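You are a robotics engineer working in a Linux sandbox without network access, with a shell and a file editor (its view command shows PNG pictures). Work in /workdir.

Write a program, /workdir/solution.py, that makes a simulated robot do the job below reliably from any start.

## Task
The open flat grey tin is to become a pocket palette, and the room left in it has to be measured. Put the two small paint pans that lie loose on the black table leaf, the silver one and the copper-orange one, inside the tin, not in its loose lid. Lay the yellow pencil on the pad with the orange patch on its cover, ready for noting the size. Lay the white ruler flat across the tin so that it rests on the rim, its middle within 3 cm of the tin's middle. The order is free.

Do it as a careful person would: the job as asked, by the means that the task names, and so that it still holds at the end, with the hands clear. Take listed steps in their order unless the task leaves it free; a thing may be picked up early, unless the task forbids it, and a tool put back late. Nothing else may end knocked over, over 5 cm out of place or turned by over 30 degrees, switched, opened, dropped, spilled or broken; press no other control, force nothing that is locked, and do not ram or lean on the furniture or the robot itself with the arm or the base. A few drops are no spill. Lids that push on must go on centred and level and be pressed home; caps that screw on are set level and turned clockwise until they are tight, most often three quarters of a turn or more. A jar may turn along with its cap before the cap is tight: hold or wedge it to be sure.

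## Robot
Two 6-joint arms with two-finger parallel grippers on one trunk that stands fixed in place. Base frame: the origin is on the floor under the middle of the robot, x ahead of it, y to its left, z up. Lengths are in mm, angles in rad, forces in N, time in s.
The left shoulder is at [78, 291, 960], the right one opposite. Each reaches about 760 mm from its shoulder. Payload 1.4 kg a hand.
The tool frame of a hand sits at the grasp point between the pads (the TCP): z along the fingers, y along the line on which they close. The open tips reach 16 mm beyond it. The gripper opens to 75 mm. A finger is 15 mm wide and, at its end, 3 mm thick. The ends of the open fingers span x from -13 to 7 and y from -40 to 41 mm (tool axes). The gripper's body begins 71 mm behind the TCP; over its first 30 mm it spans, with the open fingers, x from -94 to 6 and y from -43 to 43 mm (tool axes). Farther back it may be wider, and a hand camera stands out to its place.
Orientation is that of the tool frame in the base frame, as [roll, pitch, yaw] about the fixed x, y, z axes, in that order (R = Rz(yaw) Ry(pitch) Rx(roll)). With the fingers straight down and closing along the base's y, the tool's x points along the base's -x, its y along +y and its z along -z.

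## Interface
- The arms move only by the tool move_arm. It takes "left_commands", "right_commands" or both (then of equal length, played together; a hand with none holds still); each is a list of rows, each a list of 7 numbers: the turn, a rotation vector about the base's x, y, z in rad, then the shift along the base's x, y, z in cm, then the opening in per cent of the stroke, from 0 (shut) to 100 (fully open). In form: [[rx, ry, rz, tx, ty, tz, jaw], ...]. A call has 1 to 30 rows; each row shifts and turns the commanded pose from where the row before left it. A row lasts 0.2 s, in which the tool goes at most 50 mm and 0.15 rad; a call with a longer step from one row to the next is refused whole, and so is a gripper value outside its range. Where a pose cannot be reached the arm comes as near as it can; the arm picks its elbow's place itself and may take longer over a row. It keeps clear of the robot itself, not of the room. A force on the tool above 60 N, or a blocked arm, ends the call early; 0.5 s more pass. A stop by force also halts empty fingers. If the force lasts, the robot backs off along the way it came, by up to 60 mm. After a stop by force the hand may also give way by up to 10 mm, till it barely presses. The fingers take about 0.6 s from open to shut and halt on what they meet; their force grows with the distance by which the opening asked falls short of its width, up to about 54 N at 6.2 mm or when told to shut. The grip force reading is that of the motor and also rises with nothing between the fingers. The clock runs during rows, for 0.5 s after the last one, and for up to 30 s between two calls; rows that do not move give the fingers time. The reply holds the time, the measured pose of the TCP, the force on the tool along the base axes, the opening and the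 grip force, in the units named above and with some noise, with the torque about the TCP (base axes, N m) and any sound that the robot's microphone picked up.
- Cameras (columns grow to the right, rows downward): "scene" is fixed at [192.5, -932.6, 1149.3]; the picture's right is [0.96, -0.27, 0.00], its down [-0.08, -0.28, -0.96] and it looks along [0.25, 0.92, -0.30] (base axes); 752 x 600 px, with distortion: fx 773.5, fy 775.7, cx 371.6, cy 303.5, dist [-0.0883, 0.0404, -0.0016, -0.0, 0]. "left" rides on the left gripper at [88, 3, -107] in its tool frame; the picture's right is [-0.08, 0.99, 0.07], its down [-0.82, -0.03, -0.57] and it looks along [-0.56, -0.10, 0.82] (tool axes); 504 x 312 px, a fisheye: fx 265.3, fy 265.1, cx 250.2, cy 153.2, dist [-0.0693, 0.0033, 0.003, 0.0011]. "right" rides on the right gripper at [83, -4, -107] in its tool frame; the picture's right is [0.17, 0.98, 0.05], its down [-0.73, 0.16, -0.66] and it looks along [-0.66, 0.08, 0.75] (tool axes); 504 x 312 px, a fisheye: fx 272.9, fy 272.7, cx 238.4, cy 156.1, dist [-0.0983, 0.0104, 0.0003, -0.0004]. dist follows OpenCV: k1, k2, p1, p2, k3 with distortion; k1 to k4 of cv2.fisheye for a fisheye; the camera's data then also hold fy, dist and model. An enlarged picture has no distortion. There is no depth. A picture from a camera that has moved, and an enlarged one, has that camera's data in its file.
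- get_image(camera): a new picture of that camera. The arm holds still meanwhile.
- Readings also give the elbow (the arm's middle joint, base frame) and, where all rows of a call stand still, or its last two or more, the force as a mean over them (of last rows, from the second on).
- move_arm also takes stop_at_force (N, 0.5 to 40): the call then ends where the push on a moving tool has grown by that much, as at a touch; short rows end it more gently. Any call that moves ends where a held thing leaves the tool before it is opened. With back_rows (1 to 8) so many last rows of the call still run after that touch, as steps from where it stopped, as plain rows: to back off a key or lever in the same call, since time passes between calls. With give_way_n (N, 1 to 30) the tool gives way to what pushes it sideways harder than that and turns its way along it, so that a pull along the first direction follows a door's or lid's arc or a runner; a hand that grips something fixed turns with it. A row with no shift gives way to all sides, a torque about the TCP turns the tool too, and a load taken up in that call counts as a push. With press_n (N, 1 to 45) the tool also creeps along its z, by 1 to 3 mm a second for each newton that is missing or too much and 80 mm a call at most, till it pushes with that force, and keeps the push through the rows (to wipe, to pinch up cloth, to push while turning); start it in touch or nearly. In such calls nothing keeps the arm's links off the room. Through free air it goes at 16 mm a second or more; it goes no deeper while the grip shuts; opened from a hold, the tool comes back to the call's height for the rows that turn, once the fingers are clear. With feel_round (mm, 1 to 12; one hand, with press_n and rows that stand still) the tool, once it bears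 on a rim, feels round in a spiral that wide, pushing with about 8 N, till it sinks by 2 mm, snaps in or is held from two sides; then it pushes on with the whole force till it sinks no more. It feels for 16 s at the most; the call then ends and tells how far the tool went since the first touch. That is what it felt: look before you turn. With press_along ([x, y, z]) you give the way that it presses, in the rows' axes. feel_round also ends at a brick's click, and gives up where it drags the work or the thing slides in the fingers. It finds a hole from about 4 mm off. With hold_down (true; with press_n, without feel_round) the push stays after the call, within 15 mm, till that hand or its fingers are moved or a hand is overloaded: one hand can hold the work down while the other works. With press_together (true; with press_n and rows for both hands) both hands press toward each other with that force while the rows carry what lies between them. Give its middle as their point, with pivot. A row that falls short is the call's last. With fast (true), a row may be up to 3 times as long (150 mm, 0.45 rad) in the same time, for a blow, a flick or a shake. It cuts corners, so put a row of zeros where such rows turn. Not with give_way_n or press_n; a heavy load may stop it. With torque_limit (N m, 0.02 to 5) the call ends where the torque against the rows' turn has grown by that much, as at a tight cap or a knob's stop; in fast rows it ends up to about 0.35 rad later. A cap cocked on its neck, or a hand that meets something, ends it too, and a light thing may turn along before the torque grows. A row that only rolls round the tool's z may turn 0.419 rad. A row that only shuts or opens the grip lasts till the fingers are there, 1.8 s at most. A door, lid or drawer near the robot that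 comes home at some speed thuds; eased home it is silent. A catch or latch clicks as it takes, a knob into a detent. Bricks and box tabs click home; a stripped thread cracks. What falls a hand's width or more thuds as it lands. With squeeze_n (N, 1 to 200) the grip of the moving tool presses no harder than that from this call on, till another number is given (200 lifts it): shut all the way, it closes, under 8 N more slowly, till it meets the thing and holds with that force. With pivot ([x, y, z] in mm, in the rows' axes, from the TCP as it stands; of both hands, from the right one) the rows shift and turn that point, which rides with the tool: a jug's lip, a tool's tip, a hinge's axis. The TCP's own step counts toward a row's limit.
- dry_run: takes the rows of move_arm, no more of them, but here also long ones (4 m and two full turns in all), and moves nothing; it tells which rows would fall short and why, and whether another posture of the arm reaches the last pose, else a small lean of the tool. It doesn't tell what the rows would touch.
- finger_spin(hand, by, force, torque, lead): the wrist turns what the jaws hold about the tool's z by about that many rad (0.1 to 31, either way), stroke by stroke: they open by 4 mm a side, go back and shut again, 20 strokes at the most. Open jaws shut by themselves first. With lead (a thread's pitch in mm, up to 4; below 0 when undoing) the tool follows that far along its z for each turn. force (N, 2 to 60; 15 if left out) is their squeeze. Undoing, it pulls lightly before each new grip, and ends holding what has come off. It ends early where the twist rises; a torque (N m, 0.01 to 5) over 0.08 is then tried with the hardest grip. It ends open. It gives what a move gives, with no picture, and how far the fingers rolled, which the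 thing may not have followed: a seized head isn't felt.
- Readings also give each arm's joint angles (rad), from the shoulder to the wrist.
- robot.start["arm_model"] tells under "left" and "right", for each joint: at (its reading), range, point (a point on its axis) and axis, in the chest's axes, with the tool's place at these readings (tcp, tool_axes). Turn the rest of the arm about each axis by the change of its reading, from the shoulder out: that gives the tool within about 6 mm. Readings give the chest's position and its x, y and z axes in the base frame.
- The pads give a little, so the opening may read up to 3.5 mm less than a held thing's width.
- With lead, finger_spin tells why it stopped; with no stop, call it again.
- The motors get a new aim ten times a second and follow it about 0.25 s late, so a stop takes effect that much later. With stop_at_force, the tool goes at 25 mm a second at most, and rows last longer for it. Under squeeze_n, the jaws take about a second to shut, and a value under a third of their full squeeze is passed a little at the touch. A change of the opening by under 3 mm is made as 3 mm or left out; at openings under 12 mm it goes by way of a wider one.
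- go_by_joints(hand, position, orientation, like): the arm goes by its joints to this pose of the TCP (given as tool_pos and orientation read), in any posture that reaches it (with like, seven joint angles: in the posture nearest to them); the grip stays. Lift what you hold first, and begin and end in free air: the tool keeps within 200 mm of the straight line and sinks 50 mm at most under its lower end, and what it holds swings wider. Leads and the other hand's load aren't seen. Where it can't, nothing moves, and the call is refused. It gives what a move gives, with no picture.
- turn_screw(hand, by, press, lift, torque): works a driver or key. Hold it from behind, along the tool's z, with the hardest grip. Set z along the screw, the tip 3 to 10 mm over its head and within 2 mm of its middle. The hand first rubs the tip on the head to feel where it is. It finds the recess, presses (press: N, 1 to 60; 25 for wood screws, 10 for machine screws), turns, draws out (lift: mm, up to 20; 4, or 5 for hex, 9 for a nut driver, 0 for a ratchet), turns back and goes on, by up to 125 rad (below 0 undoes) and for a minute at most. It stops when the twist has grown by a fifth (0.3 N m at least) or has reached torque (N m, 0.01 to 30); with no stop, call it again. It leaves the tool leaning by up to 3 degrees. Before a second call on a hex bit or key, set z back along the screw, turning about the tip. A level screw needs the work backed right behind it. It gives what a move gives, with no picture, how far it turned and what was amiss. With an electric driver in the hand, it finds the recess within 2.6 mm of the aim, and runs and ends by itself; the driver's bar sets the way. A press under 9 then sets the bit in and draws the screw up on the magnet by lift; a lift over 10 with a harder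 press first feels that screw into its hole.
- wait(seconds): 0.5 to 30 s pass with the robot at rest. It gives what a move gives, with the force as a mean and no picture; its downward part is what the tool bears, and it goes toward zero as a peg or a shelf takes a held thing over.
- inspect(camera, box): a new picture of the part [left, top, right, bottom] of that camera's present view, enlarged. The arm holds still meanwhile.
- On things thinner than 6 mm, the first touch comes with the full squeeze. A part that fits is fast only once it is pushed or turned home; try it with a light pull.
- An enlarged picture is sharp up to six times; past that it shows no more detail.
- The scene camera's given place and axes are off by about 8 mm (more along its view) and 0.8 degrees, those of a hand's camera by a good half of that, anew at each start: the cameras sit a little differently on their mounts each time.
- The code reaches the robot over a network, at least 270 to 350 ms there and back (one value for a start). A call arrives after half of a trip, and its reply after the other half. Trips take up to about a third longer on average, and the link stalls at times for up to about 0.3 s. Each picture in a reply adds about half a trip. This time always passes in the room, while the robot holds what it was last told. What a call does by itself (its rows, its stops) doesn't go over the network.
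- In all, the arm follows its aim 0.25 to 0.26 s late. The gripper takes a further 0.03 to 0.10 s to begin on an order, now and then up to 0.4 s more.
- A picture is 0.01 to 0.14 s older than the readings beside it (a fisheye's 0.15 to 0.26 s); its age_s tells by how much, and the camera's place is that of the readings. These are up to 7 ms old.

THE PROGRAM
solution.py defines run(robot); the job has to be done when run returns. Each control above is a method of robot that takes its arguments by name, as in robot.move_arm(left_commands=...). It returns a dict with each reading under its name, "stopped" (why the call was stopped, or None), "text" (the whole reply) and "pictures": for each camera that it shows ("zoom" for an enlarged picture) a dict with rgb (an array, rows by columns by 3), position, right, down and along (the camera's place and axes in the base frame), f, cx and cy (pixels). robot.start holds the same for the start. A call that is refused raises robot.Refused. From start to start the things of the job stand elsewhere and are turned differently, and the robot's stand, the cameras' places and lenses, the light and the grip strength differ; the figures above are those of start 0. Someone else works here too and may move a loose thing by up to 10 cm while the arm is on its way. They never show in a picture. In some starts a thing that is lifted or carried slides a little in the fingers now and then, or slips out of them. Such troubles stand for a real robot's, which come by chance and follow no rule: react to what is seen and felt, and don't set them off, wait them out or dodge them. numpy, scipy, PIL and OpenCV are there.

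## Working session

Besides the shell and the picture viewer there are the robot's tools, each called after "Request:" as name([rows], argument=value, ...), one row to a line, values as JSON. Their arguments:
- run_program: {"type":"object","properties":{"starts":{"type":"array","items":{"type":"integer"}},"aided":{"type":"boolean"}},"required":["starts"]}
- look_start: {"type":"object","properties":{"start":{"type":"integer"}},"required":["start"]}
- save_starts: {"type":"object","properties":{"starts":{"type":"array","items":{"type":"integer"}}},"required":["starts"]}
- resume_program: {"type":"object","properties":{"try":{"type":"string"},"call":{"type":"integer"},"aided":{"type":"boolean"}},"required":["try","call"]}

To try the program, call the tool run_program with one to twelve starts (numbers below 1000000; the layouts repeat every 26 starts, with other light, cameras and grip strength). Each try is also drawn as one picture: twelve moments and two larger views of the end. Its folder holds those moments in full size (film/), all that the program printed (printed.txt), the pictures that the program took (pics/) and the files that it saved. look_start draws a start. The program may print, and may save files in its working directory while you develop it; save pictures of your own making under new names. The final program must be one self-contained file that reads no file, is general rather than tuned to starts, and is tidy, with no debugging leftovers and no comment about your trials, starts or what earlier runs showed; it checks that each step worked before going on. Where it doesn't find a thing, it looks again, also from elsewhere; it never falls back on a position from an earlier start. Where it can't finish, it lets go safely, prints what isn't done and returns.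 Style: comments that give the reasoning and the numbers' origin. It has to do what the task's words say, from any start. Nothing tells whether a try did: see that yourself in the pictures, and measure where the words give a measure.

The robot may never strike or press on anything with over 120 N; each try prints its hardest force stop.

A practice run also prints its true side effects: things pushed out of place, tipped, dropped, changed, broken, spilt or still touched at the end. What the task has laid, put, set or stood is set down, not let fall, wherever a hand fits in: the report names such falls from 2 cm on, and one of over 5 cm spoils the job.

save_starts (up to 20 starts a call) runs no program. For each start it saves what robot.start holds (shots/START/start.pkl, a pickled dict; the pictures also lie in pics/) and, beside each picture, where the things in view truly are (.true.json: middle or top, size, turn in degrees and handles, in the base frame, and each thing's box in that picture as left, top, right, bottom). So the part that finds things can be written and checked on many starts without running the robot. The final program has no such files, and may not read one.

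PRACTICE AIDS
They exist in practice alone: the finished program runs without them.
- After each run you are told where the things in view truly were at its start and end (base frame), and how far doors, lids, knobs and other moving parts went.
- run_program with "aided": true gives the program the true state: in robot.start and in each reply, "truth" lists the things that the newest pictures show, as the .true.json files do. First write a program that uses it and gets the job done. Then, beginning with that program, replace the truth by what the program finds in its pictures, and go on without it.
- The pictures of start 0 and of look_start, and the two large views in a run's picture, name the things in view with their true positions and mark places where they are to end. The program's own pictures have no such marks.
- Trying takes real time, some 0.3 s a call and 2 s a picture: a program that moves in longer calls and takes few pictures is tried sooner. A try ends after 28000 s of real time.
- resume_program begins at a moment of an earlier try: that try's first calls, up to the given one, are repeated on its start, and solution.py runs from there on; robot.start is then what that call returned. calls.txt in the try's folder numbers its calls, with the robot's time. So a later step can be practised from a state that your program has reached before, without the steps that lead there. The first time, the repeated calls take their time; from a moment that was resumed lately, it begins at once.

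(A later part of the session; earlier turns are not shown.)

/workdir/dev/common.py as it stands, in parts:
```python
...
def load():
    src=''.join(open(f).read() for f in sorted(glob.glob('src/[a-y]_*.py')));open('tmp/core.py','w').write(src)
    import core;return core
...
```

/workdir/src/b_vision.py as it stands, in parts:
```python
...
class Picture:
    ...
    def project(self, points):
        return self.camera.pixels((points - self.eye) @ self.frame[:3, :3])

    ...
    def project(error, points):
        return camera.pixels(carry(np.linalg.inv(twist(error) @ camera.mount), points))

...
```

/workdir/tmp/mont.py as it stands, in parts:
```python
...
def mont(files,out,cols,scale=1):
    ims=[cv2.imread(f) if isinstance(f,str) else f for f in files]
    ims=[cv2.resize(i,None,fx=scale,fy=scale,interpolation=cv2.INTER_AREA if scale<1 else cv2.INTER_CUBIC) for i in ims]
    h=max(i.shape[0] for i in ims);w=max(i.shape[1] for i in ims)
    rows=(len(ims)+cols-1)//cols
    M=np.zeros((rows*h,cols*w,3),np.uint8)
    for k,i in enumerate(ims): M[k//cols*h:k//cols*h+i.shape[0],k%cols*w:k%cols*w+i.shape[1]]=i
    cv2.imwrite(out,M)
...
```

```bash
cd /workdir && cat src/b_vision.py
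```

```text
# ---------------------------------------------------------------- pictures

# What the arms can work on: the leaf ahead of the robot, out to a ruler's half beyond their reach.
WORK_X, WORK_Y = (180, 960), (-600, 600)


def sample(image, pixels, outside=0.0):
    pixels = np.asarray(pixels, np.float32)
    rows = pixels.reshape(-1, pixels.shape[-2], 2)
    values = cv2.remap(image, rows[..., 0], rows[..., 1], cv2.INTER_LINEAR, borderValue=outside)
    return values.reshape(pixels.shape[:-1] + image.shape[2:])


def camera_frame(data):
    axes = Rotation.from_matrix(np.transpose([data["right"], data["down"], data["along"]]))
    return frame(axes.as_matrix(), data["position"])


class Camera:
    """A lens on its mount. The mount's error turns about the TCP, or for the scene about the lens."""

    def __init__(self, data, arm=None):
        self.arm, self.fisheye = arm, data.get("model") == "fisheye"
        self.focal = np.array([data["f"], data.get("fy", data["f"])])
        self.centre = np.array([data["cx"], data["cy"]])
        self.dist = np.asarray(data.get("dist", np.zeros(5)), float)
        self.mount = np.linalg.inv(arm.reading) @ camera_frame(data) if arm else camera_frame(data)
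        self.error = Unknown([0.45 * DEG] * 3 + [4.5] * 3 if arm else [0.8 * DEG] * 3 + [8, 8, 14])

    def pixels(self, points):
        """Where points in the camera's axes appear."""
        k = self.dist
        if self.fisheye:
            off_axis = np.arctan2(np.hypot(points[..., 0], points[..., 1]), points[..., 2]).clip(0, 1.5)
            radius = off_axis * np.polyval([*k[3::-1], 1], off_axis ** 2)
            return unit(points[..., :2]) * radius[..., None] * self.focal + self.centre
        x, y = np.moveaxis(points[..., :2] / np.maximum(points[..., 2:], 1e-3), -1, 0).clip(-1.5, 1.5)
        r2 = x * x + y * y
        radial = np.polyval([k[4], k[1], k[0], 1], np.minimum(r2, 1))
        bent = [x * radial + 2 * k[2] * x * y + k[3] * (r2 + 2 * x * x),
                y * radial + 2 * k[3] * x * y + k[2] * (r2 + 2 * y * y)]
        return np.stack(bent, -1) * self.focal + self.centre

    def rays(self, pixels):
        """The inverse of pixels, by fixed-point steps: the distortion is mild."""
        guess = (pixels - self.centre) / self.focal
        for _ in range(8):
            radius = np.linalg.norm(guess, axis=1, keepdims=True)
            if self.fisheye:
                rays = np.hstack([unit(guess) * np.sin(radius), np.cos(radius)])
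            else:
                rays = np.hstack([guess, np.ones_like(radius)])
            guess = guess + (pixels - self.pixels(rays)) / self.focal
        return rays


class Picture:
    """One picture, with the arm's posture at the time and a small pose error of its own."""

    def __init__(self, camera, rgb):
        self.camera, self.rgb = camera, np.asarray(rgb, np.float32)
        self.joints, self.opening = (camera.arm.joints, camera.arm.opening) if camera.arm else (None, None)
        # Play in the joints: what the arm's model cannot foretell.
        self.play = Unknown(np.array([0.1 * DEG] * 3 + [0.8] * 3) * (1 if camera.arm else 0.05))
        self.unknowns = [self.play, camera.error] + ([camera.arm.errors] if camera.arm else [])
        self.locate()

    def _frame(self, values):
        play, error, camera = twist(values[..., :6]), twist(values[..., 6:12]), self.camera
        if camera.arm:
            return camera.arm.tool(self.joints, values[..., 12:]) @ play @ error @ camera.mount
        return camera.mount @ play @ error

    def locate(self):
        self.frame = self._frame(np.concatenate([u.value for u in self.unknowns]))
        self.eye = self.frame[:3, 3]

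    def sensitivity(self):
        """The camera's turn and shift (6 rows) for a unit of each of its unknowns."""
        values = np.concatenate([u.value for u in self.unknowns])
        moved = self._frame(values + 1e-5 * np.eye(len(values)))
        return np.hstack([turn_between(self.frame, moved), moved[:, :3, 3] - self.eye]).T * 1e5

    def project(self, points):
        return self.camera.pixels((points - self.eye) @ self.frame[:3, :3])

    def on_plane(self, pixels, z):
        rays = self.camera.rays(pixels) @ self.frame[:3, :3].T
        return (self.eye + rays * ((z - self.eye[2]) / np.minimum(rays[:, 2:], -1e-3)))[:, :2]

    def prepare(self, table_z, arms):
        """Mask out the robot and make the channels in which things are looked for."""
        self.clear = np.ones(self.rgb.shape[:2], np.float32)
        self.clear[cv2.dilate(self.rgb.max(2), np.ones((5, 5))) < 4] = 0    # beyond the fisheye's circle
        for arm in arms:
            for corners in self._robot_parts(arm):
                self.hide(corners)
        self.clear = cv2.erode(self.clear, np.ones((5, 5)), borderValue=0)
        # The leaf is neutral black and fills most of the work area: it tells exposure and colour cast.
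        spots = self.project(grid(np.arange(300, 800, 8), np.arange(-450, 450, 8), [table_z]))
        colours = sample(cv2.blur(self.rgb, (3, 3)), spots)[sample(self.clear, spots) > 0.99]
        colours = colours[np.argsort(colours.sum(1))][len(colours) // 10:len(colours) // 2]
        leaf = colours.mean(0) + 1 if len(colours) else np.full(3, 30.0)
        self.black = leaf.mean()
        self.colour = self.rgb * (self.black / leaf).clip(0.75, 1.3).astype(np.float32)
        red, green, blue = np.moveaxis(self.colour, -1, 0)
        # Leaning on the weakest colour sets the white ruler off from the wooden floor.
        self.channels = {"light": (self.colour.mean(2) + self.colour.min(2)) / 2,
                         "yellow": np.maximum(np.minimum(red, green) - blue - 0.7 * abs(red - green), 0)}

    def _robot_parts(self, arm):
        """Convex pieces that cover the gripper and, seen from outside, the wrist above it."""
        own = arm is self.camera.arm
        tool = self.frame @ np.linalg.inv(twist(self.camera.error.value) @ self.camera.mount) if own else arm.true_tool()
        parts = [finger_corners(arm.opening, rows, [side]) for side in (1, -1) for rows in (FINGER[:4], FINGER[3:])]
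        parts.append(grid([8, -94], [-70, 70], [-56, -100]))
        if not own:
            parts += [grid([0, -110], [-60, 60], [-100, -280]), grid([0, 115], [-25, 25], [-90, -135])]
        return [carry(tool, part) for part in parts]

    def hide(self, corners):
        """Mask a convex body. Its edges are drawn in steps, as a fisheye bends them."""
        steps = np.linspace(0, 1, 5)[:, None, None, None]
        points = (corners[:, None] * steps + corners * (1 - steps)).reshape(-1, 3)
        points = points[unit(points - self.eye) @ self.frame[:3, 2] > 0.2]
        if len(points):
            cv2.fillConvexPoly(self.clear, cv2.convexHull(self.project(points).round().astype(np.int32)), 0)


def find_steps(image, pixels, normals, search):
    """Along each normal, the steepest fall within search pixels: its place and the values either side."""
    offsets = np.arange(-search - 3, search + 3.1, 0.5)
    profile = sample(image, pixels[:, None] + normals[:, None] * offsets[:, None])
    fall = profile[:, 3:-7] - profile[:, 7:-3]
    row, best = np.arange(len(pixels)), fall[:, 1:-1].argmax(1) + 1
    before, peak, after = fall[row, best - 1], fall[row, best], fall[row, best + 1]
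    fine = (0.25 * (before - after) / np.minimum(before - 2 * peak + after, -1e-3)).clip(-0.5, 0.5)
    inside = np.maximum(profile[row, best], profile[row, best + 2])
    # Grain and the leaf's mottling make falls of under 8 grey levels.
    sharp = (peak >= np.maximum(before, after)) & (peak > 8)
    return pixels + normals * (offsets[best + 5] + fine)[:, None], sharp, inside, profile[row, best + 10]


def seat_camera(camera, pictures):
    """Find how a hand's camera sits against its fingers, seen dark before a light background."""
    def outline(opening):
        z = np.arange(13.0, -30, -2)
        front, inner, outer = (np.interp(-z, -FINGER[:, 0], FINGER[:, i]) for i in (1, 2, 3))
        half = opening / 2
        points = np.vstack([np.c_[front, half + inner, z], np.c_[FINGER_BACK + 0 * z, half + outer, z],
                            [[FINGER_BACK, half + 1.1, 16]] * 5])
        outward = np.array([[0, -1, 0]] * len(z) + [[0, 1, 0]] * len(z) + [[1, 0, 1]] * 5)
        return np.vstack([points, points * [1, -1, 1]]), np.vstack([outward, outward * [1, -1, 1]])

    def project(error, points):
        return camera.pixels(carry(np.linalg.inv(twist(error) @ camera.mount), points))

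    greys = [picture.rgb.mean(2) for picture in pictures]
    outlines = [outline(picture.opening) for picture in pictures]
    # First all shifts out to four times the mount's stated error, by the contrast across the outline.
    trials = grid([0], [0], [0], *[np.arange(-18, 19, 1.5)] * 3)
    contrast = 0
    for grey, (points, outward) in zip(greys, outlines):
        soft = cv2.GaussianBlur(np.log(grey + 20), (0, 0), 1)
        beyond, within = (sample(soft, project(trials, points + way * outward)) for way in (1.2, -1.2))
        contrast += (beyond - within).mean(1)
    value = np.r_[trials[contrast.argmax()], 0]    # the seventh number: pixels that glare eats of the outline
    for search in (4, 2, 2):
        found = []
        for grey, (points, outward) in zip(greys, outlines):
            pixels = project(value, points)
            normals = unit(project(value, points + outward) - pixels)
            edges, sharp, _, _ = find_steps(-grey, pixels, normals, search)
            found.append(np.hstack([points, edges, normals])[sharp])
        points, edges, normals = np.split(np.vstack(found), [3, 5], axis=1)
        if len(points) < 0.7 * sum(len(o[0]) for o in outlines):
            return False
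        value, information = robust_fit(lambda v: np.sum((project(v, points) - edges) * normals, 1) - v[6],
                                        value, 0, [0.45 * DEG] * 3 + [4.5] * 3 + [0.5], search / 4)
    # Neighbouring points err alike, so the fit is trusted with three times its own spread in the shift.
    spread = np.diag([1, 1, 1, 3, 3, 3])
    camera.error.mean, camera.error.value = value[:6], value[:6].copy()
    camera.error.information = np.linalg.inv(spread @ np.linalg.inv(information)[:6, :6] @ spread)
    return True


# ---------------------------------------------------------------- the things

# Nominal sizes; length and width are fitted anew. Against the leaf a near side shows down to `hem`:
# the pad's sides are dark and the tin's foot lies in shadow. `corner` is left out of the outline,
# `spread` is the share by which the length may vary. The pencil is taken as its yellow part.
Kind = namedtuple("Kind", "length width height hem corner spread channel")
KINDS = {
    "tin": Kind(122.5, 79.5, 17.5, 2.5, 10, 0.01, "light"),
    "lid": Kind(127, 84, 8, 4, 10, 0.02, "light"),
    "silver pan": Kind(48, 26, 12, 0, 3, 0.01, "light"),
    "copper pan": Kind(48, 26, 12, 0, 3, 0.01, "light"),
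    "ruler": Kind(300, 32, 2.8, 0.5, 3, 0.007, "light"),
    "pad": Kind(149, 106, 11.5, 11.2, 3, 0.01, "light"),
    "plain block": Kind(148, 105, 8, 7.5, 3, 0.01, "light"),
    "pencil": Kind(135, 7.5, 7.5, 0, 3, 0.15, "yellow"),
}
PANS = ("silver pan", "copper pan")
NEEDED = PANS + ("tin", "ruler", "pad", "pencil")

# Points of a thing's outline (own axes), the pixels where they were found and the edge's normals there.
Trace = namedtuple("Trace", "picture name pose points edges normals support share")


def lay(points, pose, z):
    """A thing's own points in the base frame."""
    cos, sin = np.cos(pose[2]), np.sin(pose[2])
    return points * [pose[3], pose[4], 1] @ [[cos, sin, 0], [-sin, cos, 0], [0, 0, 1]] + [pose[0], pose[1], z]


def outline(name, eye):
    """Points on a thing's silhouette seen from eye, and the way out at each; all in its own axes."""
    kind = KINDS[name]
    a, b = kind.length / 2, kind.width / 2
    count = int(np.clip(kind.length / 6, 10, 26))
    sides = grid(np.linspace(kind.corner - a, a - kind.corner, count), [b, -b], [0])
    count = 2 if name == "pencil" else max(int(kind.width / 6), 7)
    ends = grid([a, -a], np.linspace(kind.corner - b, b - kind.corner, count), [0])
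    points = np.vstack([sides, ends])
    outward = np.vstack([np.sign(sides) * [0, 1, 0], np.sign(ends) * [1, 0, 0]])
    if name == "pencil":
        across = unit(np.array([0, eye[2], -eye[1]]))
        points = points * [1, 0, 0] + points[:, 1:2] * across + [0, 0, b]
        return points, outward * [1, 0, 0] + outward[:, 1:2] * across
    points[:, 2] = np.where(np.sum((eye - points) * outward, 1) > 0, kind.hem, kind.height)
    return points, outward


def fit_outline(picture, name, own_eye, to_base, start, sigma, searches, on_leaf=True):
    """Fit numbers that place a thing, by to_base(points, numbers), to its edges in one picture.

    support is the share of the outline in plain view that was found, share that of the whole.
    """
    image = picture.channels[KINDS[name].channel]
    points, outward = outline(name, own_eye)
    along = np.where(outward[:, :1] != 0, [0, 1, 0], [1, 0, 0])
    value = np.array(start, float)
    for search in searches:
        pixels, ahead, beyond = (picture.project(to_base(points + way, value)) for way in (0, along, outward))
        normals = unit((ahead - pixels)[:, ::-1] * [1, -1])
        normals *= np.where(np.sum((beyond - pixels) * normals, 1, keepdims=True) < 0, -1, 1)
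        edges, found, inside, outside = find_steps(image, pixels, normals, search)
        in_view = sample(picture.clear, pixels) > 0.99
        found &= in_view & (inside > (1.3 if on_leaf else 1.0) * outside + 8)
        if found.sum() < 8:
            return None

        def miss(numbers):
            return np.sum((picture.project(to_base(points, numbers)) - edges) * normals, 1)[found]

        value, _ = robust_fit(miss, value, start, sigma, max(search / 4, 0.5))
    found[found] = abs(miss(value)) < 1.5
    if on_leaf and name != "pencil":    # something light before or behind an edge hides it
        in_view &= found | (outside < 2.4 * picture.black)
    return Trace(picture, name, value, points[found], edges[found], normals[found],
                 found.sum() / max(in_view.sum(), 1), found.mean())


def trace(picture, name, pose, z, searches=(5, 3, 2), size_slack=0.005, on_leaf=True):
    """Fit the pose of a thing that lies flat at height z, beginning at pose."""
    eye = carry(spin("z", -pose[2]), [picture.eye - [pose[0], pose[1], z]])[0]
    return fit_outline(picture, name, eye, lambda points, numbers: lay(points, numbers, z), pose,
                       [8, 8, 0.15, size_slack, size_slack], searches, on_leaf)


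def looks_right(picture, name, pose, z):
    """Whether what lies at this pose has the colours of that kind of thing."""
    kind = KINDS[name]

    def pixels(across, height):
        spots = grid(np.linspace(-0.44, 0.44, 15) * kind.length, np.multiply(across, kind.width), [height])
        return picture.project(lay(spots, pose, z))

    if name == "pencil":    # the rim of a wooden box is redder and has no black leaf on both sides
        red, green, _ = sample(picture.colour, pixels([0], kind.height / 2)).T
        beside = sample(picture.colour, pixels([-1.5, 1.5], kind.height / 2)).max(1)
        return np.median(green / (red + 1)) > 0.68 and np.mean(beside < 2.4 * picture.black) > 0.7
    top = pixels(np.linspace(-0.42, 0.42, 11), kind.height)
    colours = sample(picture.colour, top)
    red, green, blue = colours.T
    orange = np.mean((red > 1.12 * green) & (red > 1.3 * blue))
    if name == "copper pan":
        return orange > 0.35
    if name == "pad":
        return 0.12 < orange < 0.6
    if np.mean(colours.max(1) > 1.45 * colours.min(1)) > 0.15:
        return False
    # An open tin is shaded along its walls by a third or more; lid and block are even to a tenth.
    dim, bright = np.percentile(sample(picture.channels["light"], top), [15, 85])
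    return bright > 2.2 * picture.black and (name == "silver pan" or (dim < 0.79 * bright) == (name == "tin"))


def box_in_blob(name, blob, eye, z):
    """The pose of a thing whose silhouette, cast on the table, is nearest to blob, and the misfit in mm.

    A convex outline's extent in each direction is linear in its middle, length and width, and the
    thing's height only adds a known smear away from the camera; so only the heading is searched.
    """
    kind = KINDS[name]
    angles = np.arange(0, 360, 7.5) * DEG
    ways = np.c_[np.cos(angles), np.sin(angles)]
    smear = ways @ (blob.mean(0) - eye[:2]) / (eye[2] - z)
    extent = (blob @ ways.T).max(0) - np.maximum(smear * kind.height, smear * kind.hem)
    middle = 2 * extent @ ways / len(ways)
    headings = np.arange(0, 180, 1.0) * DEG
    apart = angles - headings[:, None]
    swell = (eye[2] - z) / (eye[2] - z - (kind.height + kind.hem) / 2)
    shapes = np.stack([abs(np.cos(apart)) * kind.length, abs(np.sin(apart)) * kind.width], -1) * swell / 2
    sizes = np.linalg.pinv(shapes) @ (extent - ways @ middle)
    misfit = np.std(np.sum(shapes * sizes[:, None], 2) + ways @ middle - extent, 1)
    best = np.argmin(misfit + 1e3 * (sizes[:, 0] * kind.length < sizes[:, 1] * kind.width))
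    return np.r_[middle, headings[best], sizes[best]], misfit[best]


def blobs(picture, channel, z):
    """Whole, convex, light or yellow patches in the work area, cast on the table; at many thresholds,
    since exposure varies and things may touch in the picture."""
    image = cv2.GaussianBlur(picture.channels[channel], (0, 0), 0.6)
    levels = picture.black * 1.6 * 1.2 ** np.arange(11) if channel == "light" else (15, 25, 40, 60)
    for level in levels:
        for contour in cv2.findContours((image > level).astype(np.uint8), cv2.RETR_LIST, cv2.CHAIN_APPROX_NONE)[0]:
            pixels = contour[:, 0]
            if len(pixels) < 20 or picture.clear[pixels[:, 1], pixels[:, 0]].mean() < 0.9:
                continue
            blob = picture.on_plane(pixels, z).astype(np.float32)
            x, y = blob.mean(0)
            if WORK_X[0] < x < WORK_X[1] and WORK_Y[0] < y < WORK_Y[1] and np.ptp(blob, axis=0).max() < 420:
                if channel == "yellow" or cv2.contourArea(blob) > 0.75 * cv2.contourArea(cv2.convexHull(blob)):
                    yield blob


def detect(picture, z, names=tuple(KINDS), tolerance=0.08):
    """All things of these kinds that lie whole in the picture, their sizes right within tolerance."""
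    found = []
    for channel in ("light", "yellow"):
        wanted = [name for name in names if KINDS[name].channel == channel]
        for blob, name in itertools.product(blobs(picture, channel, z) if wanted else [], wanted):
            kind = KINDS[name]
            if not 0.6 < np.linalg.norm(np.ptp(blob, axis=0)) / (kind.length + kind.height) < 2.2:
                continue
            pose, misfit = box_in_blob(name, blob, picture.eye, z)
            # A blob is a pixel or two off, which matters for the small things.
            pixel = np.linalg.norm(picture.eye - [*pose[:2], z]) / picture.camera.focal[0]
            allowed = tolerance + kind.spread + pixel / np.array([kind.length, kind.width])
            if name == "pencil" and pose[4] < 3:
                pose[4] = 1
            if np.any(abs(pose[3:] - 1) > 2 * allowed) or misfit > 2 + 0.02 * kind.length:
                continue
            seen = trace(picture, name, pose, z, (3, 2, 2), tolerance / 2)
            if (seen and seen.support > 0.75 and seen.share > 0.55 and np.all(abs(seen.pose[3:] - 1) < allowed)
                    and looks_right(picture, name, seen.pose, z)):
                found.append(seen)
    distinct = []
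    for seen in sorted(found, key=lambda t: -t.share * (t.pose[3] if t.name == "pencil" else 1)):
        if all(other.name != seen.name or np.linalg.norm(other.pose[:2] - seen.pose[:2]) > 30 for other in distinct):
            distinct.append(seen)
    return distinct
```

```bash
cd /workdir && cat src/c_map.py && cat dev/common.py && cat dev/t_map.py && cat dev/collect2.py
```

```text
# ---------------------------------------------------------------- the map

class Thing:
    """A thing for as long as it lies in one place; once moved it becomes a new Thing."""

    def __init__(self, name, pose, rest=0.0):
        self.name, self.kind, self.rest = name, KINDS[name], rest    # rest: its underside above the table
        mean = np.r_[pose[:3], pose[3] if name == "pencil" else 1, 1]
        self.place = Unknown([25, 25, 0.5, self.kind.spread, 0.015], mean)

    @property
    def pose(self):
        return self.place.value


def agreed(traces, radius):
    """The largest group of traces that lie within radius of one of them, the fullest first."""
    groups = [[other for other in traces if np.linalg.norm(other.pose[:2] - seen.pose[:2]) < radius]
              for seen in traces]
    best = max(groups, key=lambda group: sum(t.support * t.share for t in group), default=[])
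    return sorted(best, key=lambda t: -t.share)


class Map:
    """The things, the table's height and the robot's errors, fitted to all edges seen so far."""

    def __init__(self, table_guess):
        self.table = Unknown([30], table_guess)
        self.things = {}
        self.sightings = []

    @property
    def z(self):
        return self.table.value[0]

    def note(self, thing, seen):
        if np.cos(seen.pose[2] - thing.pose[2]) < 0:    # outlines look the same after half a turn
            seen = seen._replace(points=seen.points * [-1, -1, 1])
        self.sightings.append((thing, seen))

    def build(self, pictures):
        """Begin with loosely matched whole things, which calibrates the arms; then search again strictly."""
        for names, tolerance, radius, scales in ((NEEDED, 0.2, 90, (40, 20, 10, 6, 4, 2, 1, 1)),
                                                 (tuple(KINDS), 0.08, 20, (3, 2, 1))):
            found = [seen for picture in pictures for seen in detect(picture, self.z, names, tolerance)]
            self.things, self.sightings = {}, []
            for name in names:
                group = agreed([seen for seen in found if seen.name == name], radius)
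                if group:
                    self.things[name] = Thing(name, group[0].pose)
                for seen in group:
                    self.note(self.things[name], seen)
            self.solve(scales, pictures)
        self.sightings = []
        for picture in pictures:
            self.match(picture)
        self.solve((1, 0.5, 0.5), pictures)

    def match(self, picture):
        """Note every thing on the table that the picture shows where the map has it; return their names."""
        names = []
        for name, thing in self.things.items():
            seen = None if thing.rest else trace(picture, name, thing.pose, self.z)
            # The arm's model leaves a millimetre or two and a fraction of a degree.
            allowed = 3 + 0.012 * np.linalg.norm(picture.eye[:2] - thing.pose[:2])
            if (seen and seen.support > 0.8 and seen.share > 0.25
                    and np.linalg.norm(seen.pose[:2] - thing.pose[:2]) < allowed
                    and abs(seen.pose[2] - thing.pose[2]) < allowed / (thing.kind.length / 2)):
                self.note(thing, seen)
                names.append(name)
        return names

    def solve(self, scales, pictures=()):
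        """Gauss-Newton steps over all sightings; each scale (px) is where an edge counts as an outlier."""
        # The lid's rounded shoulders give it no outline sharp enough to calibrate on.
        sightings = [(thing, seen) for thing, seen in self.sightings if thing.name != "lid"]
        used = list(dict.fromkeys(seen.picture for _, seen in sightings))
        unknowns = list(dict.fromkeys([self.table] + [thing.place for thing, _ in sightings]
                                      + [u for picture in used for u in picture.unknowns]))
        ends = np.cumsum([len(u.value) for u in unknowns])
        index = {u: np.arange(end - len(u.value), end) for u, end in zip(unknowns, ends)}
        for scale in scales:
            information, pull = np.zeros((ends[-1], ends[-1])), np.zeros(ends[-1])
            for u, at in index.items():
                information[np.ix_(at, at)], pull[at] = u.information, u.information @ (u.mean - u.value)
            sensitivity = {picture: picture.sensitivity() for picture in used}
            for thing, seen in sightings:
                miss, slope = self._linearise(thing, seen, sensitivity[seen.picture])
                # An edge point is good to 0.25 px, but its neighbours share its error: count it as 0.8 px.
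                weighted = slope.T / (0.8 ** 2 * (1 + (miss / scale) ** 2) * max(scale, 1))
                at = np.concatenate([index[u] for u in (self.table, thing.place, *seen.picture.unknowns)])
                information[np.ix_(at, at)] += weighted @ slope
                pull[at] += weighted @ miss
            step = np.linalg.solve(information, pull)
            for u, at in index.items():
                u.value = u.value + step[at]
            for picture in (*used, *pictures):
                picture.locate()

    def _linearise(self, thing, seen, sensitivity):
        picture, pose = seen.picture, thing.pose
        points = lay(seen.points, pose, self.z)
        pixels = picture.project(points + 0.01 * np.eye(4, 3, -1)[:, None])
        gain = np.sum((pixels[1:] - pixels[0]) * seen.normals, 2).T * 100    # px across the edge per mm
        own = gain @ spin("z", pose[2])[:3, :2]
        by_camera = -np.hstack([np.cross(points - picture.eye, gain), gain]) @ sensitivity
        slope = np.c_[gain[:, 2], gain[:, :2], np.cross(points - [*pose[:2], 0], gain)[:, 2],
                      own * seen.points[:, :2], by_camera]
        return np.sum((seen.edges - pixels[0]) * seen.normals, 1), slope


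import sys,glob,pickle,json,types,time
sys.path.insert(0,'dev');sys.path.insert(0,'tmp')
import numpy as np,cv2
from mont import mont
from v0 import truth
def load():
    src=''.join(open(f).read() for f in sorted(glob.glob('src/[a-y]_*.py')));open('tmp/core.py','w').write(src)
    import core;return core
S=load()
NM={'grey flat tin':('tin',90),'grey flat tin lid':('lid',90),'hot pressed pocket pad':('pad',0),'metallic copper paint pan':('copper pan',90),'metallic silver paint pan':('silver pan',90),'pencil drawing block':('plain block',0),'white ruler':('ruler',0),'pencil':('pencil',0),'water glass':('glass',0),'sponge':('sponge',0),'eraser':('eraser',0)}
def tr(lists):
    T,z=truth(lists);return {NM[k][0]:v+[0,0,np.radians(NM[k][1])] for k,v in T.items() if k in NM},z
def layout(s):
    L=[json.load(open(f))['things'] for k in range(s%26,40,26) for f in glob.glob(f'shots/{k}/pics/*.true.json')]
    return tr(L)
from common import *
def survey(run,skip=()):
    st,L=pickle.load(open(f'{run}/log.pkl','rb'))
    T,z=tr([st['truth']]+[l[2]['truth'] for l in L if l[0]!='move'])
    arms={h:S.Arm(h,st) for h in('left','right')};cams={c:S.Camera(st['pictures'][c],arms.get(c)) for c in st['pictures']}
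    F={'left':[],'right':[]};P=[];M=S.Map(780)
    for l in L:
        if l[0]=='move':continue
        for a in arms.values():a.read(l[3])
        p=S.Picture(cams[l[1]],l[2]['pictures'][l[1]]['rgb'])
        if l[0]=='finger':
            F[l[1]].append(p)
            if len(F[l[1]])==2: assert S.seat_camera(cams[l[1]],F[l[1]])
            continue
        p.prepare(780,arms.values());P.append(p)
    M.build(P)
    return T,z,arms,cams,M,P
if __name__=='__main__':
  for run in sorted(glob.glob('runs/005_*')):
    t0=time.time();T,z,arms,cams,M,P=survey(run)
    E={n:np.r_[t.pose[:2]-T[n][:2],np.degrees(S.wrap(t.pose[2]-T[n][2],np.pi))] for n,t in M.things.items() if n in T}
    N=[n for n in S.NEEDED if n in E and n!='pencil'];A=np.vstack([[[1,0,-T[n][1]],[0,1,T[n][0]-500]] for n in N]);x=np.linalg.lstsq(A,np.concatenate([E[n][:2] for n in N]),rcond=None)[0]
    print(run[-2:],'dz%.1f'%(M.z-z),x[:2].round(),' '.join('%s %.1f/%d'%(n[:3],np.linalg.norm(E[n][:2]-np.array([[1,0,-T[n][1]],[0,1,T[n][0]-500]])@x),sum(t is M.things[n] for t,_ in M.sightings)) for n in E),[n for n in S.KINDS if n not in M.things],M.things['ruler'].pose[3:].round(3)*100,M.things['pad'].pose[3:].round(3)*100,round(time.time()-t0))
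    pickle.dump((T,z,arms,cams,M,P),open(f'tmp/sv{run[-2:]}.pkl','wb'))
import numpy as np, pickle
from scipy.spatial.transform import Rotation as Rot
DOWN=np.diag([-1.,1,-1])
def att(yaw,pitch,roll): return Rot.from_euler('ZXY',[yaw,roll,-pitch]).as_matrix()@DOWN
def ik(side,p,R):
    z=R[:,2];x=R[:,0]
    w=p-166.3*z-44*x-np.array([60,300*side,960.])
    az=np.arctan2(w[1],w[0]);u=np.array([np.cos(az),np.sin(az),0]);m=np.array([-u[1],u[0],0])
    tot=np.arctan2(z@u,z[2])%(2*np.pi)
    r=w@u-20-74*np.sin(tot);h=w[2]-74*np.cos(tot);d=np.hypot(r,h)
    if d>505 or d<150: return None
    q2=np.arctan2(r,h)-np.arccos((264**2+d*d-252.3**2)/(2*264*d))
    q3=np.pi-np.arccos((264**2+252.3**2-d*d)/(2*264*252.3))+0.24
    q4=tot-q2-q3
    a5=np.cross(z,m);a5/=np.linalg.norm(a5)
    q6=np.arctan2(-R[:,1]@a5,-x@a5)
    if abs(q4)>1.48 or abs(q6)>1.95: return None
    return az,q2,q3,q4,np.arcsin(z@m),q6

POSES=[('finger',[400,300,1060],[0,1.1,0],100),('finger',[400,300,1060],[0,1.1,0],35),('view',[330,140,990],[0,0,0],0),('view',[440,170,945],[.9,0.03,0.03],0),('view',[430,330,950],[-.2,.1,0],0),('view',[460,360,945],[-1.3,0,-.05],0)]
def run(robot):
    LOG=[];last=[robot.start];H=(('left',1),('right',-1))
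    cmd={h:(np.array(robot.start[h+'_tool_pos']),Rot.from_euler('xyz',robot.start[h+'_orientation']).as_matrix(),np.zeros(3)) for h in('left','right')}
    for k,(tag,P,A,jaw) in enumerate(POSES):
        tg={h:(np.array(P,float)*[1,s,1],np.array(A,float)*[s,1,s]) for h,s in H}
        n=max(int(max(np.linalg.norm(tg[h][0]-cmd[h][0])/28,np.linalg.norm(tg[h][1]-cmd[h][2])/.09,3))+1 for h in tg)
        kw={}
        for h,(p,a) in tg.items():
            p0,R0,a0=cmd[h];rows=[];t0=0
            for i in range(1,n+1):
                t=(i/n)**2*(3-2*i/n);R=att(*(a0+(a-a0)*t));rows.append([*Rot.from_matrix(R@R0.T).as_rotvec(),*((p-p0)*(t-t0)/10),jaw]);R0=R;t0=t
            rows.append([0]*6+[jaw]);kw[h+'_commands']=[[float(v) for v in x] for x in rows];cmd[h]=(p,R0,a)
        r=robot.move_arm(**kw)
        for h,(p,a) in tg.items():
            LOG.append(('move',h,p,a,r))
            if r['stopped'] or np.linalg.norm(p-r[h+'_tool_pos'])>14: print(h,p,a,r[h+'_tool_pos'],r['stopped'],r['text'].split('\n')[-1])
            LOG.append((tag,h,robot.get_image(camera=h),r))
        if k==0: LOG.append(('scene','scene',robot.get_image(camera='scene'),r))
    pickle.dump((robot.start,LOG),open('log.pkl','wb'))
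```

View /workdir/start0/pics/000_scene.png

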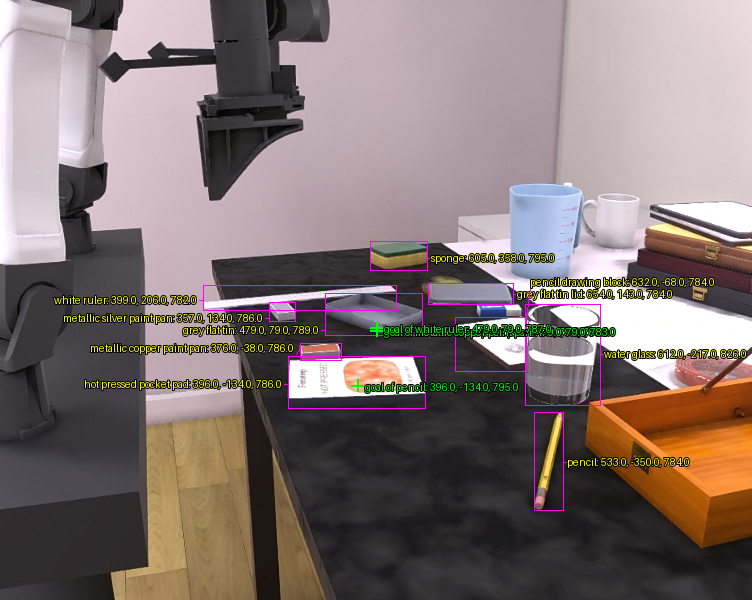

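```bash
cd /workdir && ls runs runs/005_start52 runs/005_start52/pics && cat tmp/mont.py && cat dev/v0.py | head -40 && cat runs/005_start52/calls.txt | head -30
```

```text
runs:
003_start0
004_start0
004_start12
004_start3
005_start52
005_start54
005_start55
005_start57
005_start58
005_start62
005_start66
005_start68
005_start72
005_start73
005_start74
005_start75

runs/005_start52:
calls.txt
film
film.png
log.pkl
pics
printed.txt
solution.py

runs/005_start52/pics:
000_left.json
000_left.png
000_right.json
000_right.png
000_scene.json
000_scene.png
002_left.json
002_left.png
003_right.json
003_right.png
004_scene.json
004_scene.png
006_left.json
006_left.png
007_right.json
007_right.png
010_left.json
010_left.png
011_right.json
011_right.png
013_left.json
013_left.png
014_right.json
014_right.png
017_left.json
017_left.png
018_right.json
018_right.png
021_left.json
021_left.png
022_right.json
022_right.png
import cv2,numpy as np,sys
def mont(files,out,cols,scale=1):
    ims=[cv2.imread(f) if isinstance(f,str) else f for f in files]
    ims=[cv2.resize(i,None,fx=scale,fy=scale,interpolation=cv2.INTER_AREA if scale<1 else cv2.INTER_CUBIC) for i in ims]
    h=max(i.shape[0] for i in ims);w=max(i.shape[1] for i in ims)
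    rows=(len(ims)+cols-1)//cols
    M=np.zeros((rows*h,cols*w,3),np.uint8)
    for k,i in enumerate(ims): M[k//cols*h:k//cols*h+i.shape[0],k%cols*w:k%cols*w+i.shape[1]]=i
    cv2.imwrite(out,M)
if __name__=='__main__':
    for a in range(0,26,6):
        mont([f'shots/{s}/pics/000_scene.png' for s in range(a,a+6)],f'tmp/scene{a}.png',3,0.85)
import numpy as np, cv2, pickle, json
from scipy.spatial.transform import Rotation as Rot
np.set_printoptions(precision=2,suppress=True,linewidth=200)
class Cam:
    def __init__(s,d):
        s.rgb=np.asarray(d['rgb']);s.p=np.array(d['position'],float)
        s.R=Rot.from_matrix(np.array([d['right'],d['down'],d['along']]).T).as_matrix()
        s.f=np.array([d['f'],d.get('fy',d['f'])]);s.c=np.array([d['cx'],d['cy']]);s.k=d.get('dist');s.model=d.get('model')
        s.g=cv2.cvtColor(s.rgb,cv2.COLOR_RGB2GRAY).astype(np.float32)
    def pix(s,q):
        if s.model=='fisheye':
            r=np.hypot(q[...,0],q[...,1])+1e-9;t=np.arctan2(r,q[...,2]);u=t*t;k=s.k
            xy=q[...,:2]*(t*(1+u*(k[0]+u*(k[1]+u*(k[2]+u*k[3]))))/r)[...,None]
        else:
            xy=q[...,:2]/q[...,2:]
            if s.model:
                k=s.k;x,y=xy[...,0],xy[...,1];u=x*x+y*y;a=1+u*(k[0]+u*(k[1]+u*k[4]))
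                xy=np.stack([x*a+2*k[2]*x*y+k[3]*(u+2*x*x),y*a+k[2]*(u+2*y*y)+2*k[3]*x*y],-1)
        return xy*s.f+s.c+OFF
    def proj(s,P,R=None,p=None):
        return s.pix((P-(s.p if p is None else p))@(s.R if R is None else R))
OFF=0
def rect(l,w,step,gap):
    P=[];N=[]
    for a,b,ax in((l,w,0),(w,l,1)):
        t=np.linspace(-a/2+gap,a/2-gap,max(3,int(a/step)))
        for sg in(1,-1):
            p=np.zeros((len(t),2));n=p.copy();p[:,ax]=t;p[:,1-ax]=sg*b/2;n[:,1-ax]=sg;P.append(p);N.append(n)
    return np.vstack(P),np.vstack(N)
SH={'grey flat tin':(80,123,0,17,9),'grey flat tin lid':(84,127,0,8,9),'hot pressed pocket pad':(149,106,11.5,11.5,3),'metallic copper paint pan':(26,48,0,12,3),'metallic silver paint pan':(26,48,0,12,3),'pencil drawing block':(148,105,8,8,3),'white ruler':(300,32,0,3,3)}
def truth(lists):
    T={}
    for L in lists:
        for t in L:
            if 'centre' in t and t['name'] not in T:
                if 'corners' in t:
                    c=np.array(t['corners']);d=c[0]-c[1] if np.linalg.norm(c[0]-c[1])>np.linalg.norm(c[2]-c[1]) else c[2]-c[1];yaw=np.arctan2(d[1],d[0])
                else: yaw=np.radians(t.get('yaw',0))
                T[t['name']]=np.array([*t['centre'][:2],yaw])
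                if t['name']=='grey flat tin': z=t['foot_top_z'][0]
1 3.5 s move_arm
2 3.8 s get_image
3 4.4 s get_image
4 5.0 s get_image
5 7.4 s move_arm
6 7.8 s get_image
7 8.2 s get_image
8 12.0 s move_arm
9 12.4 s get_image
10 12.9 s get_image
11 16.4 s move_arm
12 16.8 s get_image
13 17.3 s get_image
14 21.2 s move_arm
15 21.5 s get_image
16 22.1 s get_image
17 25.9 s move_arm
18 26.2 s get_image
19 26.8 s get_image
```

```bash
cd /workdir && python -c "
import sys;sys.path.insert(0,'tmp')
from mont import mont
import glob
f=sorted(glob.glob('runs/005_start52/pics/0[012]*_[lr]*.png'))
f=[x for x in f if int(x.split('/')[-1][:3])>=6]
mont(f,'tmp/h.png',4,0.9)
"; python - <<'E'
import json
t=json.load(open('/workdir/shots/0/pics/000_scene.true.json'))
print(t.keys())
for x in t['things']: print({k:v for k,v in x.items() if k not in('box',)})
E
```

```text
dict_keys(['time_s', 'things'])
{'name': 'metallic silver paint pan', 'centre': [357.0, 134.0, 786.0], 'size': [26.0, 48.0, 12.0], 'yaw': -174.0, 'tilt': 0, 'foot_top_z': [780.0, 792.0]}
{'name': 'grey flat tin', 'top': [479.0, 79.0, 783.0], 'size': [74.0, 117.0], 'yaw': 29.0}
{'name': 'metallic copper paint pan', 'centre': [376.0, -38.0, 786.0], 'size': [26.0, 48.0, 12.0], 'yaw': 85.0, 'tilt': 0, 'foot_top_z': [780.0, 792.0]}
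{'name': 'pencil', 'centre': [533.0, -350.0, 784.0], 'size': [182.0, 8.0, 8.0], 'yaw': 56.0, 'tilt': 0, 'foot_top_z': [780.0, 788.0]}
{'name': 'hot pressed pocket pad', 'centre': [396.0, -134.0, 786.0], 'corners': [[479.0, -96.0, 780.0], [333.0, -68.0, 780.0], [313.0, -172.0, 780.0], [459.0, -200.0, 780.0]], 'top_z': 792.0}
{'name': 'white ruler', 'centre': [399.0, 206.0, 782.0], 'size': [300.0, 32.0, 3.0], 'yaw': 1.0, 'tilt': 0, 'foot_top_z': [780.0, 783.0]}
{'name': 'grey flat tin', 'centre': [479.0, 79.0, 789.0], 'size': [80.0, 123.0, 17.0], 'yaw': 29.0, 'tilt': 0, 'foot_top_z': [780.0, 797.0]}
{'name': 'grey flat tin lid', 'centre': [654.0, 143.0, 784.0], 'size': [84.0, 127.0, 8.0], 'yaw': -109.0, 'tilt': 0, 'foot_top_z': [780.0, 788.0]}
{'name': 'sponge', 'centre': [605.0, 358.0, 795.0], 'corners': [[653.0, 341.0, 795.0], [640.0, 394.0, 807.0], [558.0, 374.0, 783.0], [571.0, 321.0, 807.0]], 'top_z': 810.0}
{'name': 'water glass', 'centre': [612.0, -217.0, 826.0], 'size': [80.0, 78.0, 92.0], 'yaw': -101.0, 'tilt': 0, 'foot_top_z': [780.0, 872.0]}
{'name': 'pencil drawing block', 'centre': [632.0, -68.0, 784.0], 'size': [148.0, 105.0, 8.0], 'yaw': -85.0, 'tilt': 0, 'foot_top_z': [780.0, 788.0]}
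```

View /workdir/tmp/h.png

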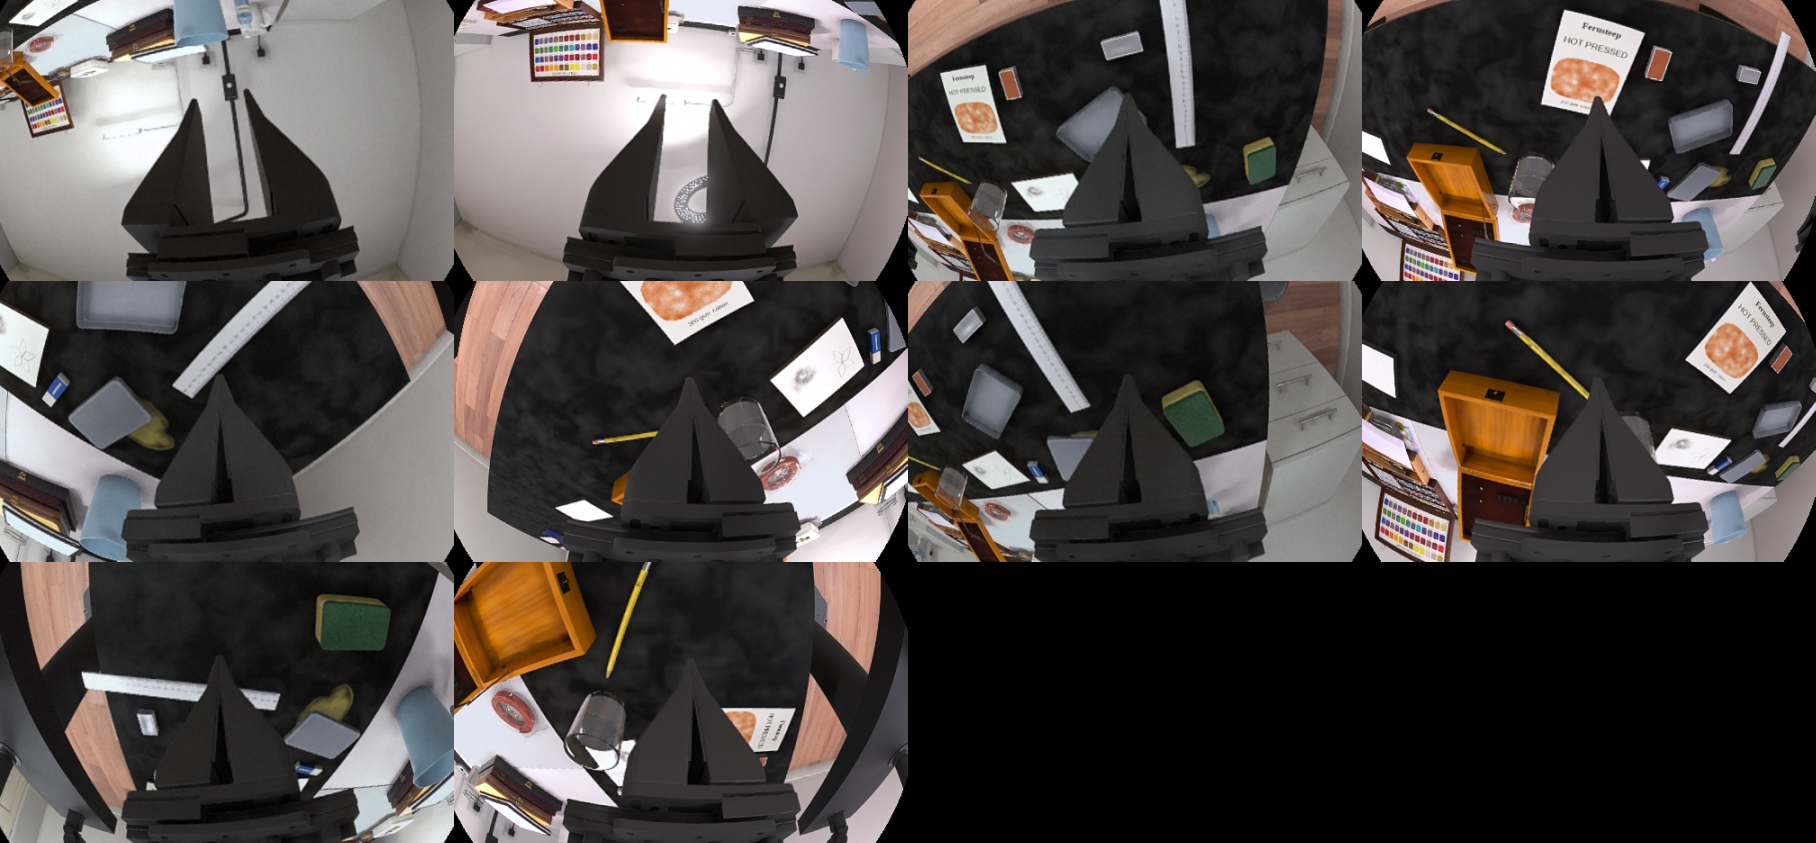

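```bash
cd /workdir && cat > dev/t_obs.py <<'E'
from common import *
from scipy import ndimage
CELL=5
def leafmask(p):
    g=cv2.GaussianBlur(p.colour.max(2),(0,0),0.7)
    busy=(g>1.9*p.black+6).astype(np.uint8)
    busy=cv2.morphologyEx(busy,cv2.MORPH_CLOSE,cv2.getStructuringElement(cv2.MORPH_ELLIPSE,(9,9)))
    return busy
ims=[];ims2=[]
for s in (52,54,55,57,58,62,66,68,72,73,74,75):
    T,z,arms,cams,M,P=pickle.load(open(f'tmp/sv{s}.pkl','rb'))
    for p in P:
        if p.camera.arm is arms['left']: continue
        c=p.project(np.array([[*T['glass'][:2],z+40]]))[0].astype(int)
        im=np.pad((np.sqrt(p.rgb/255)*255).astype(np.uint8)[...,::-1],((300,300),(300,300),(0,0)))
        b=np.pad(leafmask(p),300)
        im[(b-cv2.erode(b,np.ones((3,3))))>0]=(0,0,255)
        c=np.clip(c,-200,800)
        crop=im[c[1]+220:c[1]+380,c[0]+220:c[0]+380]
        ims.append(crop if crop.size else np.zeros((160,160,3),np.uint8))
    print(s,[round(p.black) for p in P])
mont(ims,'tmp/h.png',10,1.1)
E
python dev/t_obs.py; python - <<'E'
import json,glob,collections
c=collections.Counter()
for f in glob.glob('/workdir/shots/*/pics/*.true.json'):
    for x in json.load(open(f))['things']:
        if 'tilt' in x: c[x['name'],x['tilt']]+=1
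print(c)
E
```

```text
52 [40, 24, 26, 25, 32, 25, 29, 24, 33]
54 [46, 36, 34, 31, 37, 36, 38, 28, 36]
Counter({('metallic silver paint pan', 0): 120, ('metallic copper paint pan', 0): 120, ('pencil', 0): 120, ('white ruler', 0): 120, ('grey flat tin', 0): 120, ('pencil drawing block', 0): 78, ('water glass', 0): 66, ('grey flat tin lid', 0): 66, ('eraser', 0): 45, ('wooden sketch box', 0): 12, ('watercolour painting block', 0): 3})Traceback (most recent call last):
  File "/workdir/dev/t_obs.py", line 14, in <module>
    c=p.project(np.array([[*T['glass'][:2],z+40]]))[0].astype(int)
                            ~^^^^^^^^^
KeyError: 'glass'
```

View /workdir/tmp/h.png

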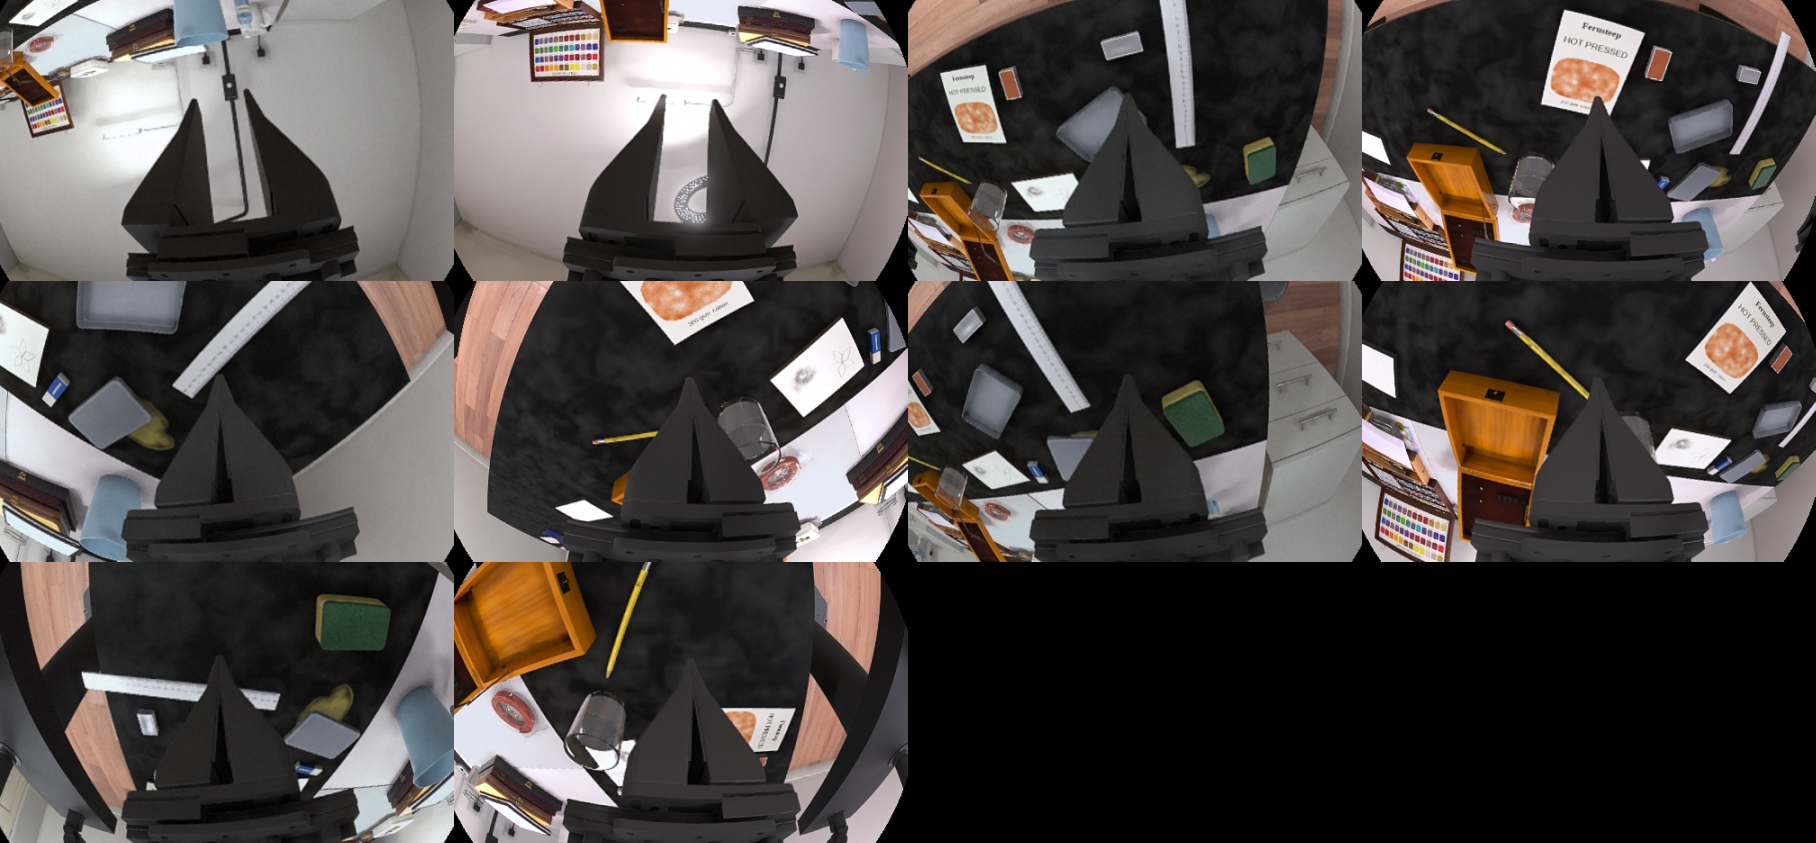

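```bash
cd /workdir && sed -i "s/^    for p in P:/    if 'glass' not in T: print(s,'no glass');continue\n    for p in P:/" dev/t_obs.py && python dev/t_obs.py
```

```text
52 [40, 24, 26, 25, 32, 25, 29, 24, 33]
54 [46, 36, 34, 31, 37, 36, 38, 28, 36]
55 no glass
57 [44, 34, 30, 27, 28, 35, 33, 22, 37]
58 [42, 43, 42, 24, 40, 44, 38, 24, 45]
62 [53, 44, 35, 29, 33, 47, 41, 28, 30]
66 [45, 36, 32, 32, 33, 40, 38, 35, 40]
68 [45, 27, 31, 21, 26, 33, 32, 29, 36]
72 [40, 27, 24, 25, 27, 30, 27, 27, 32]
73 [45, 34, 33, 33, 36, 39, 38, 35, 33]
74 [43, 28, 30, 22, 27, 30, 35, 33, 32]
75 [41, 27, 30, 26, 28, 30, 39, 27, 31]
```

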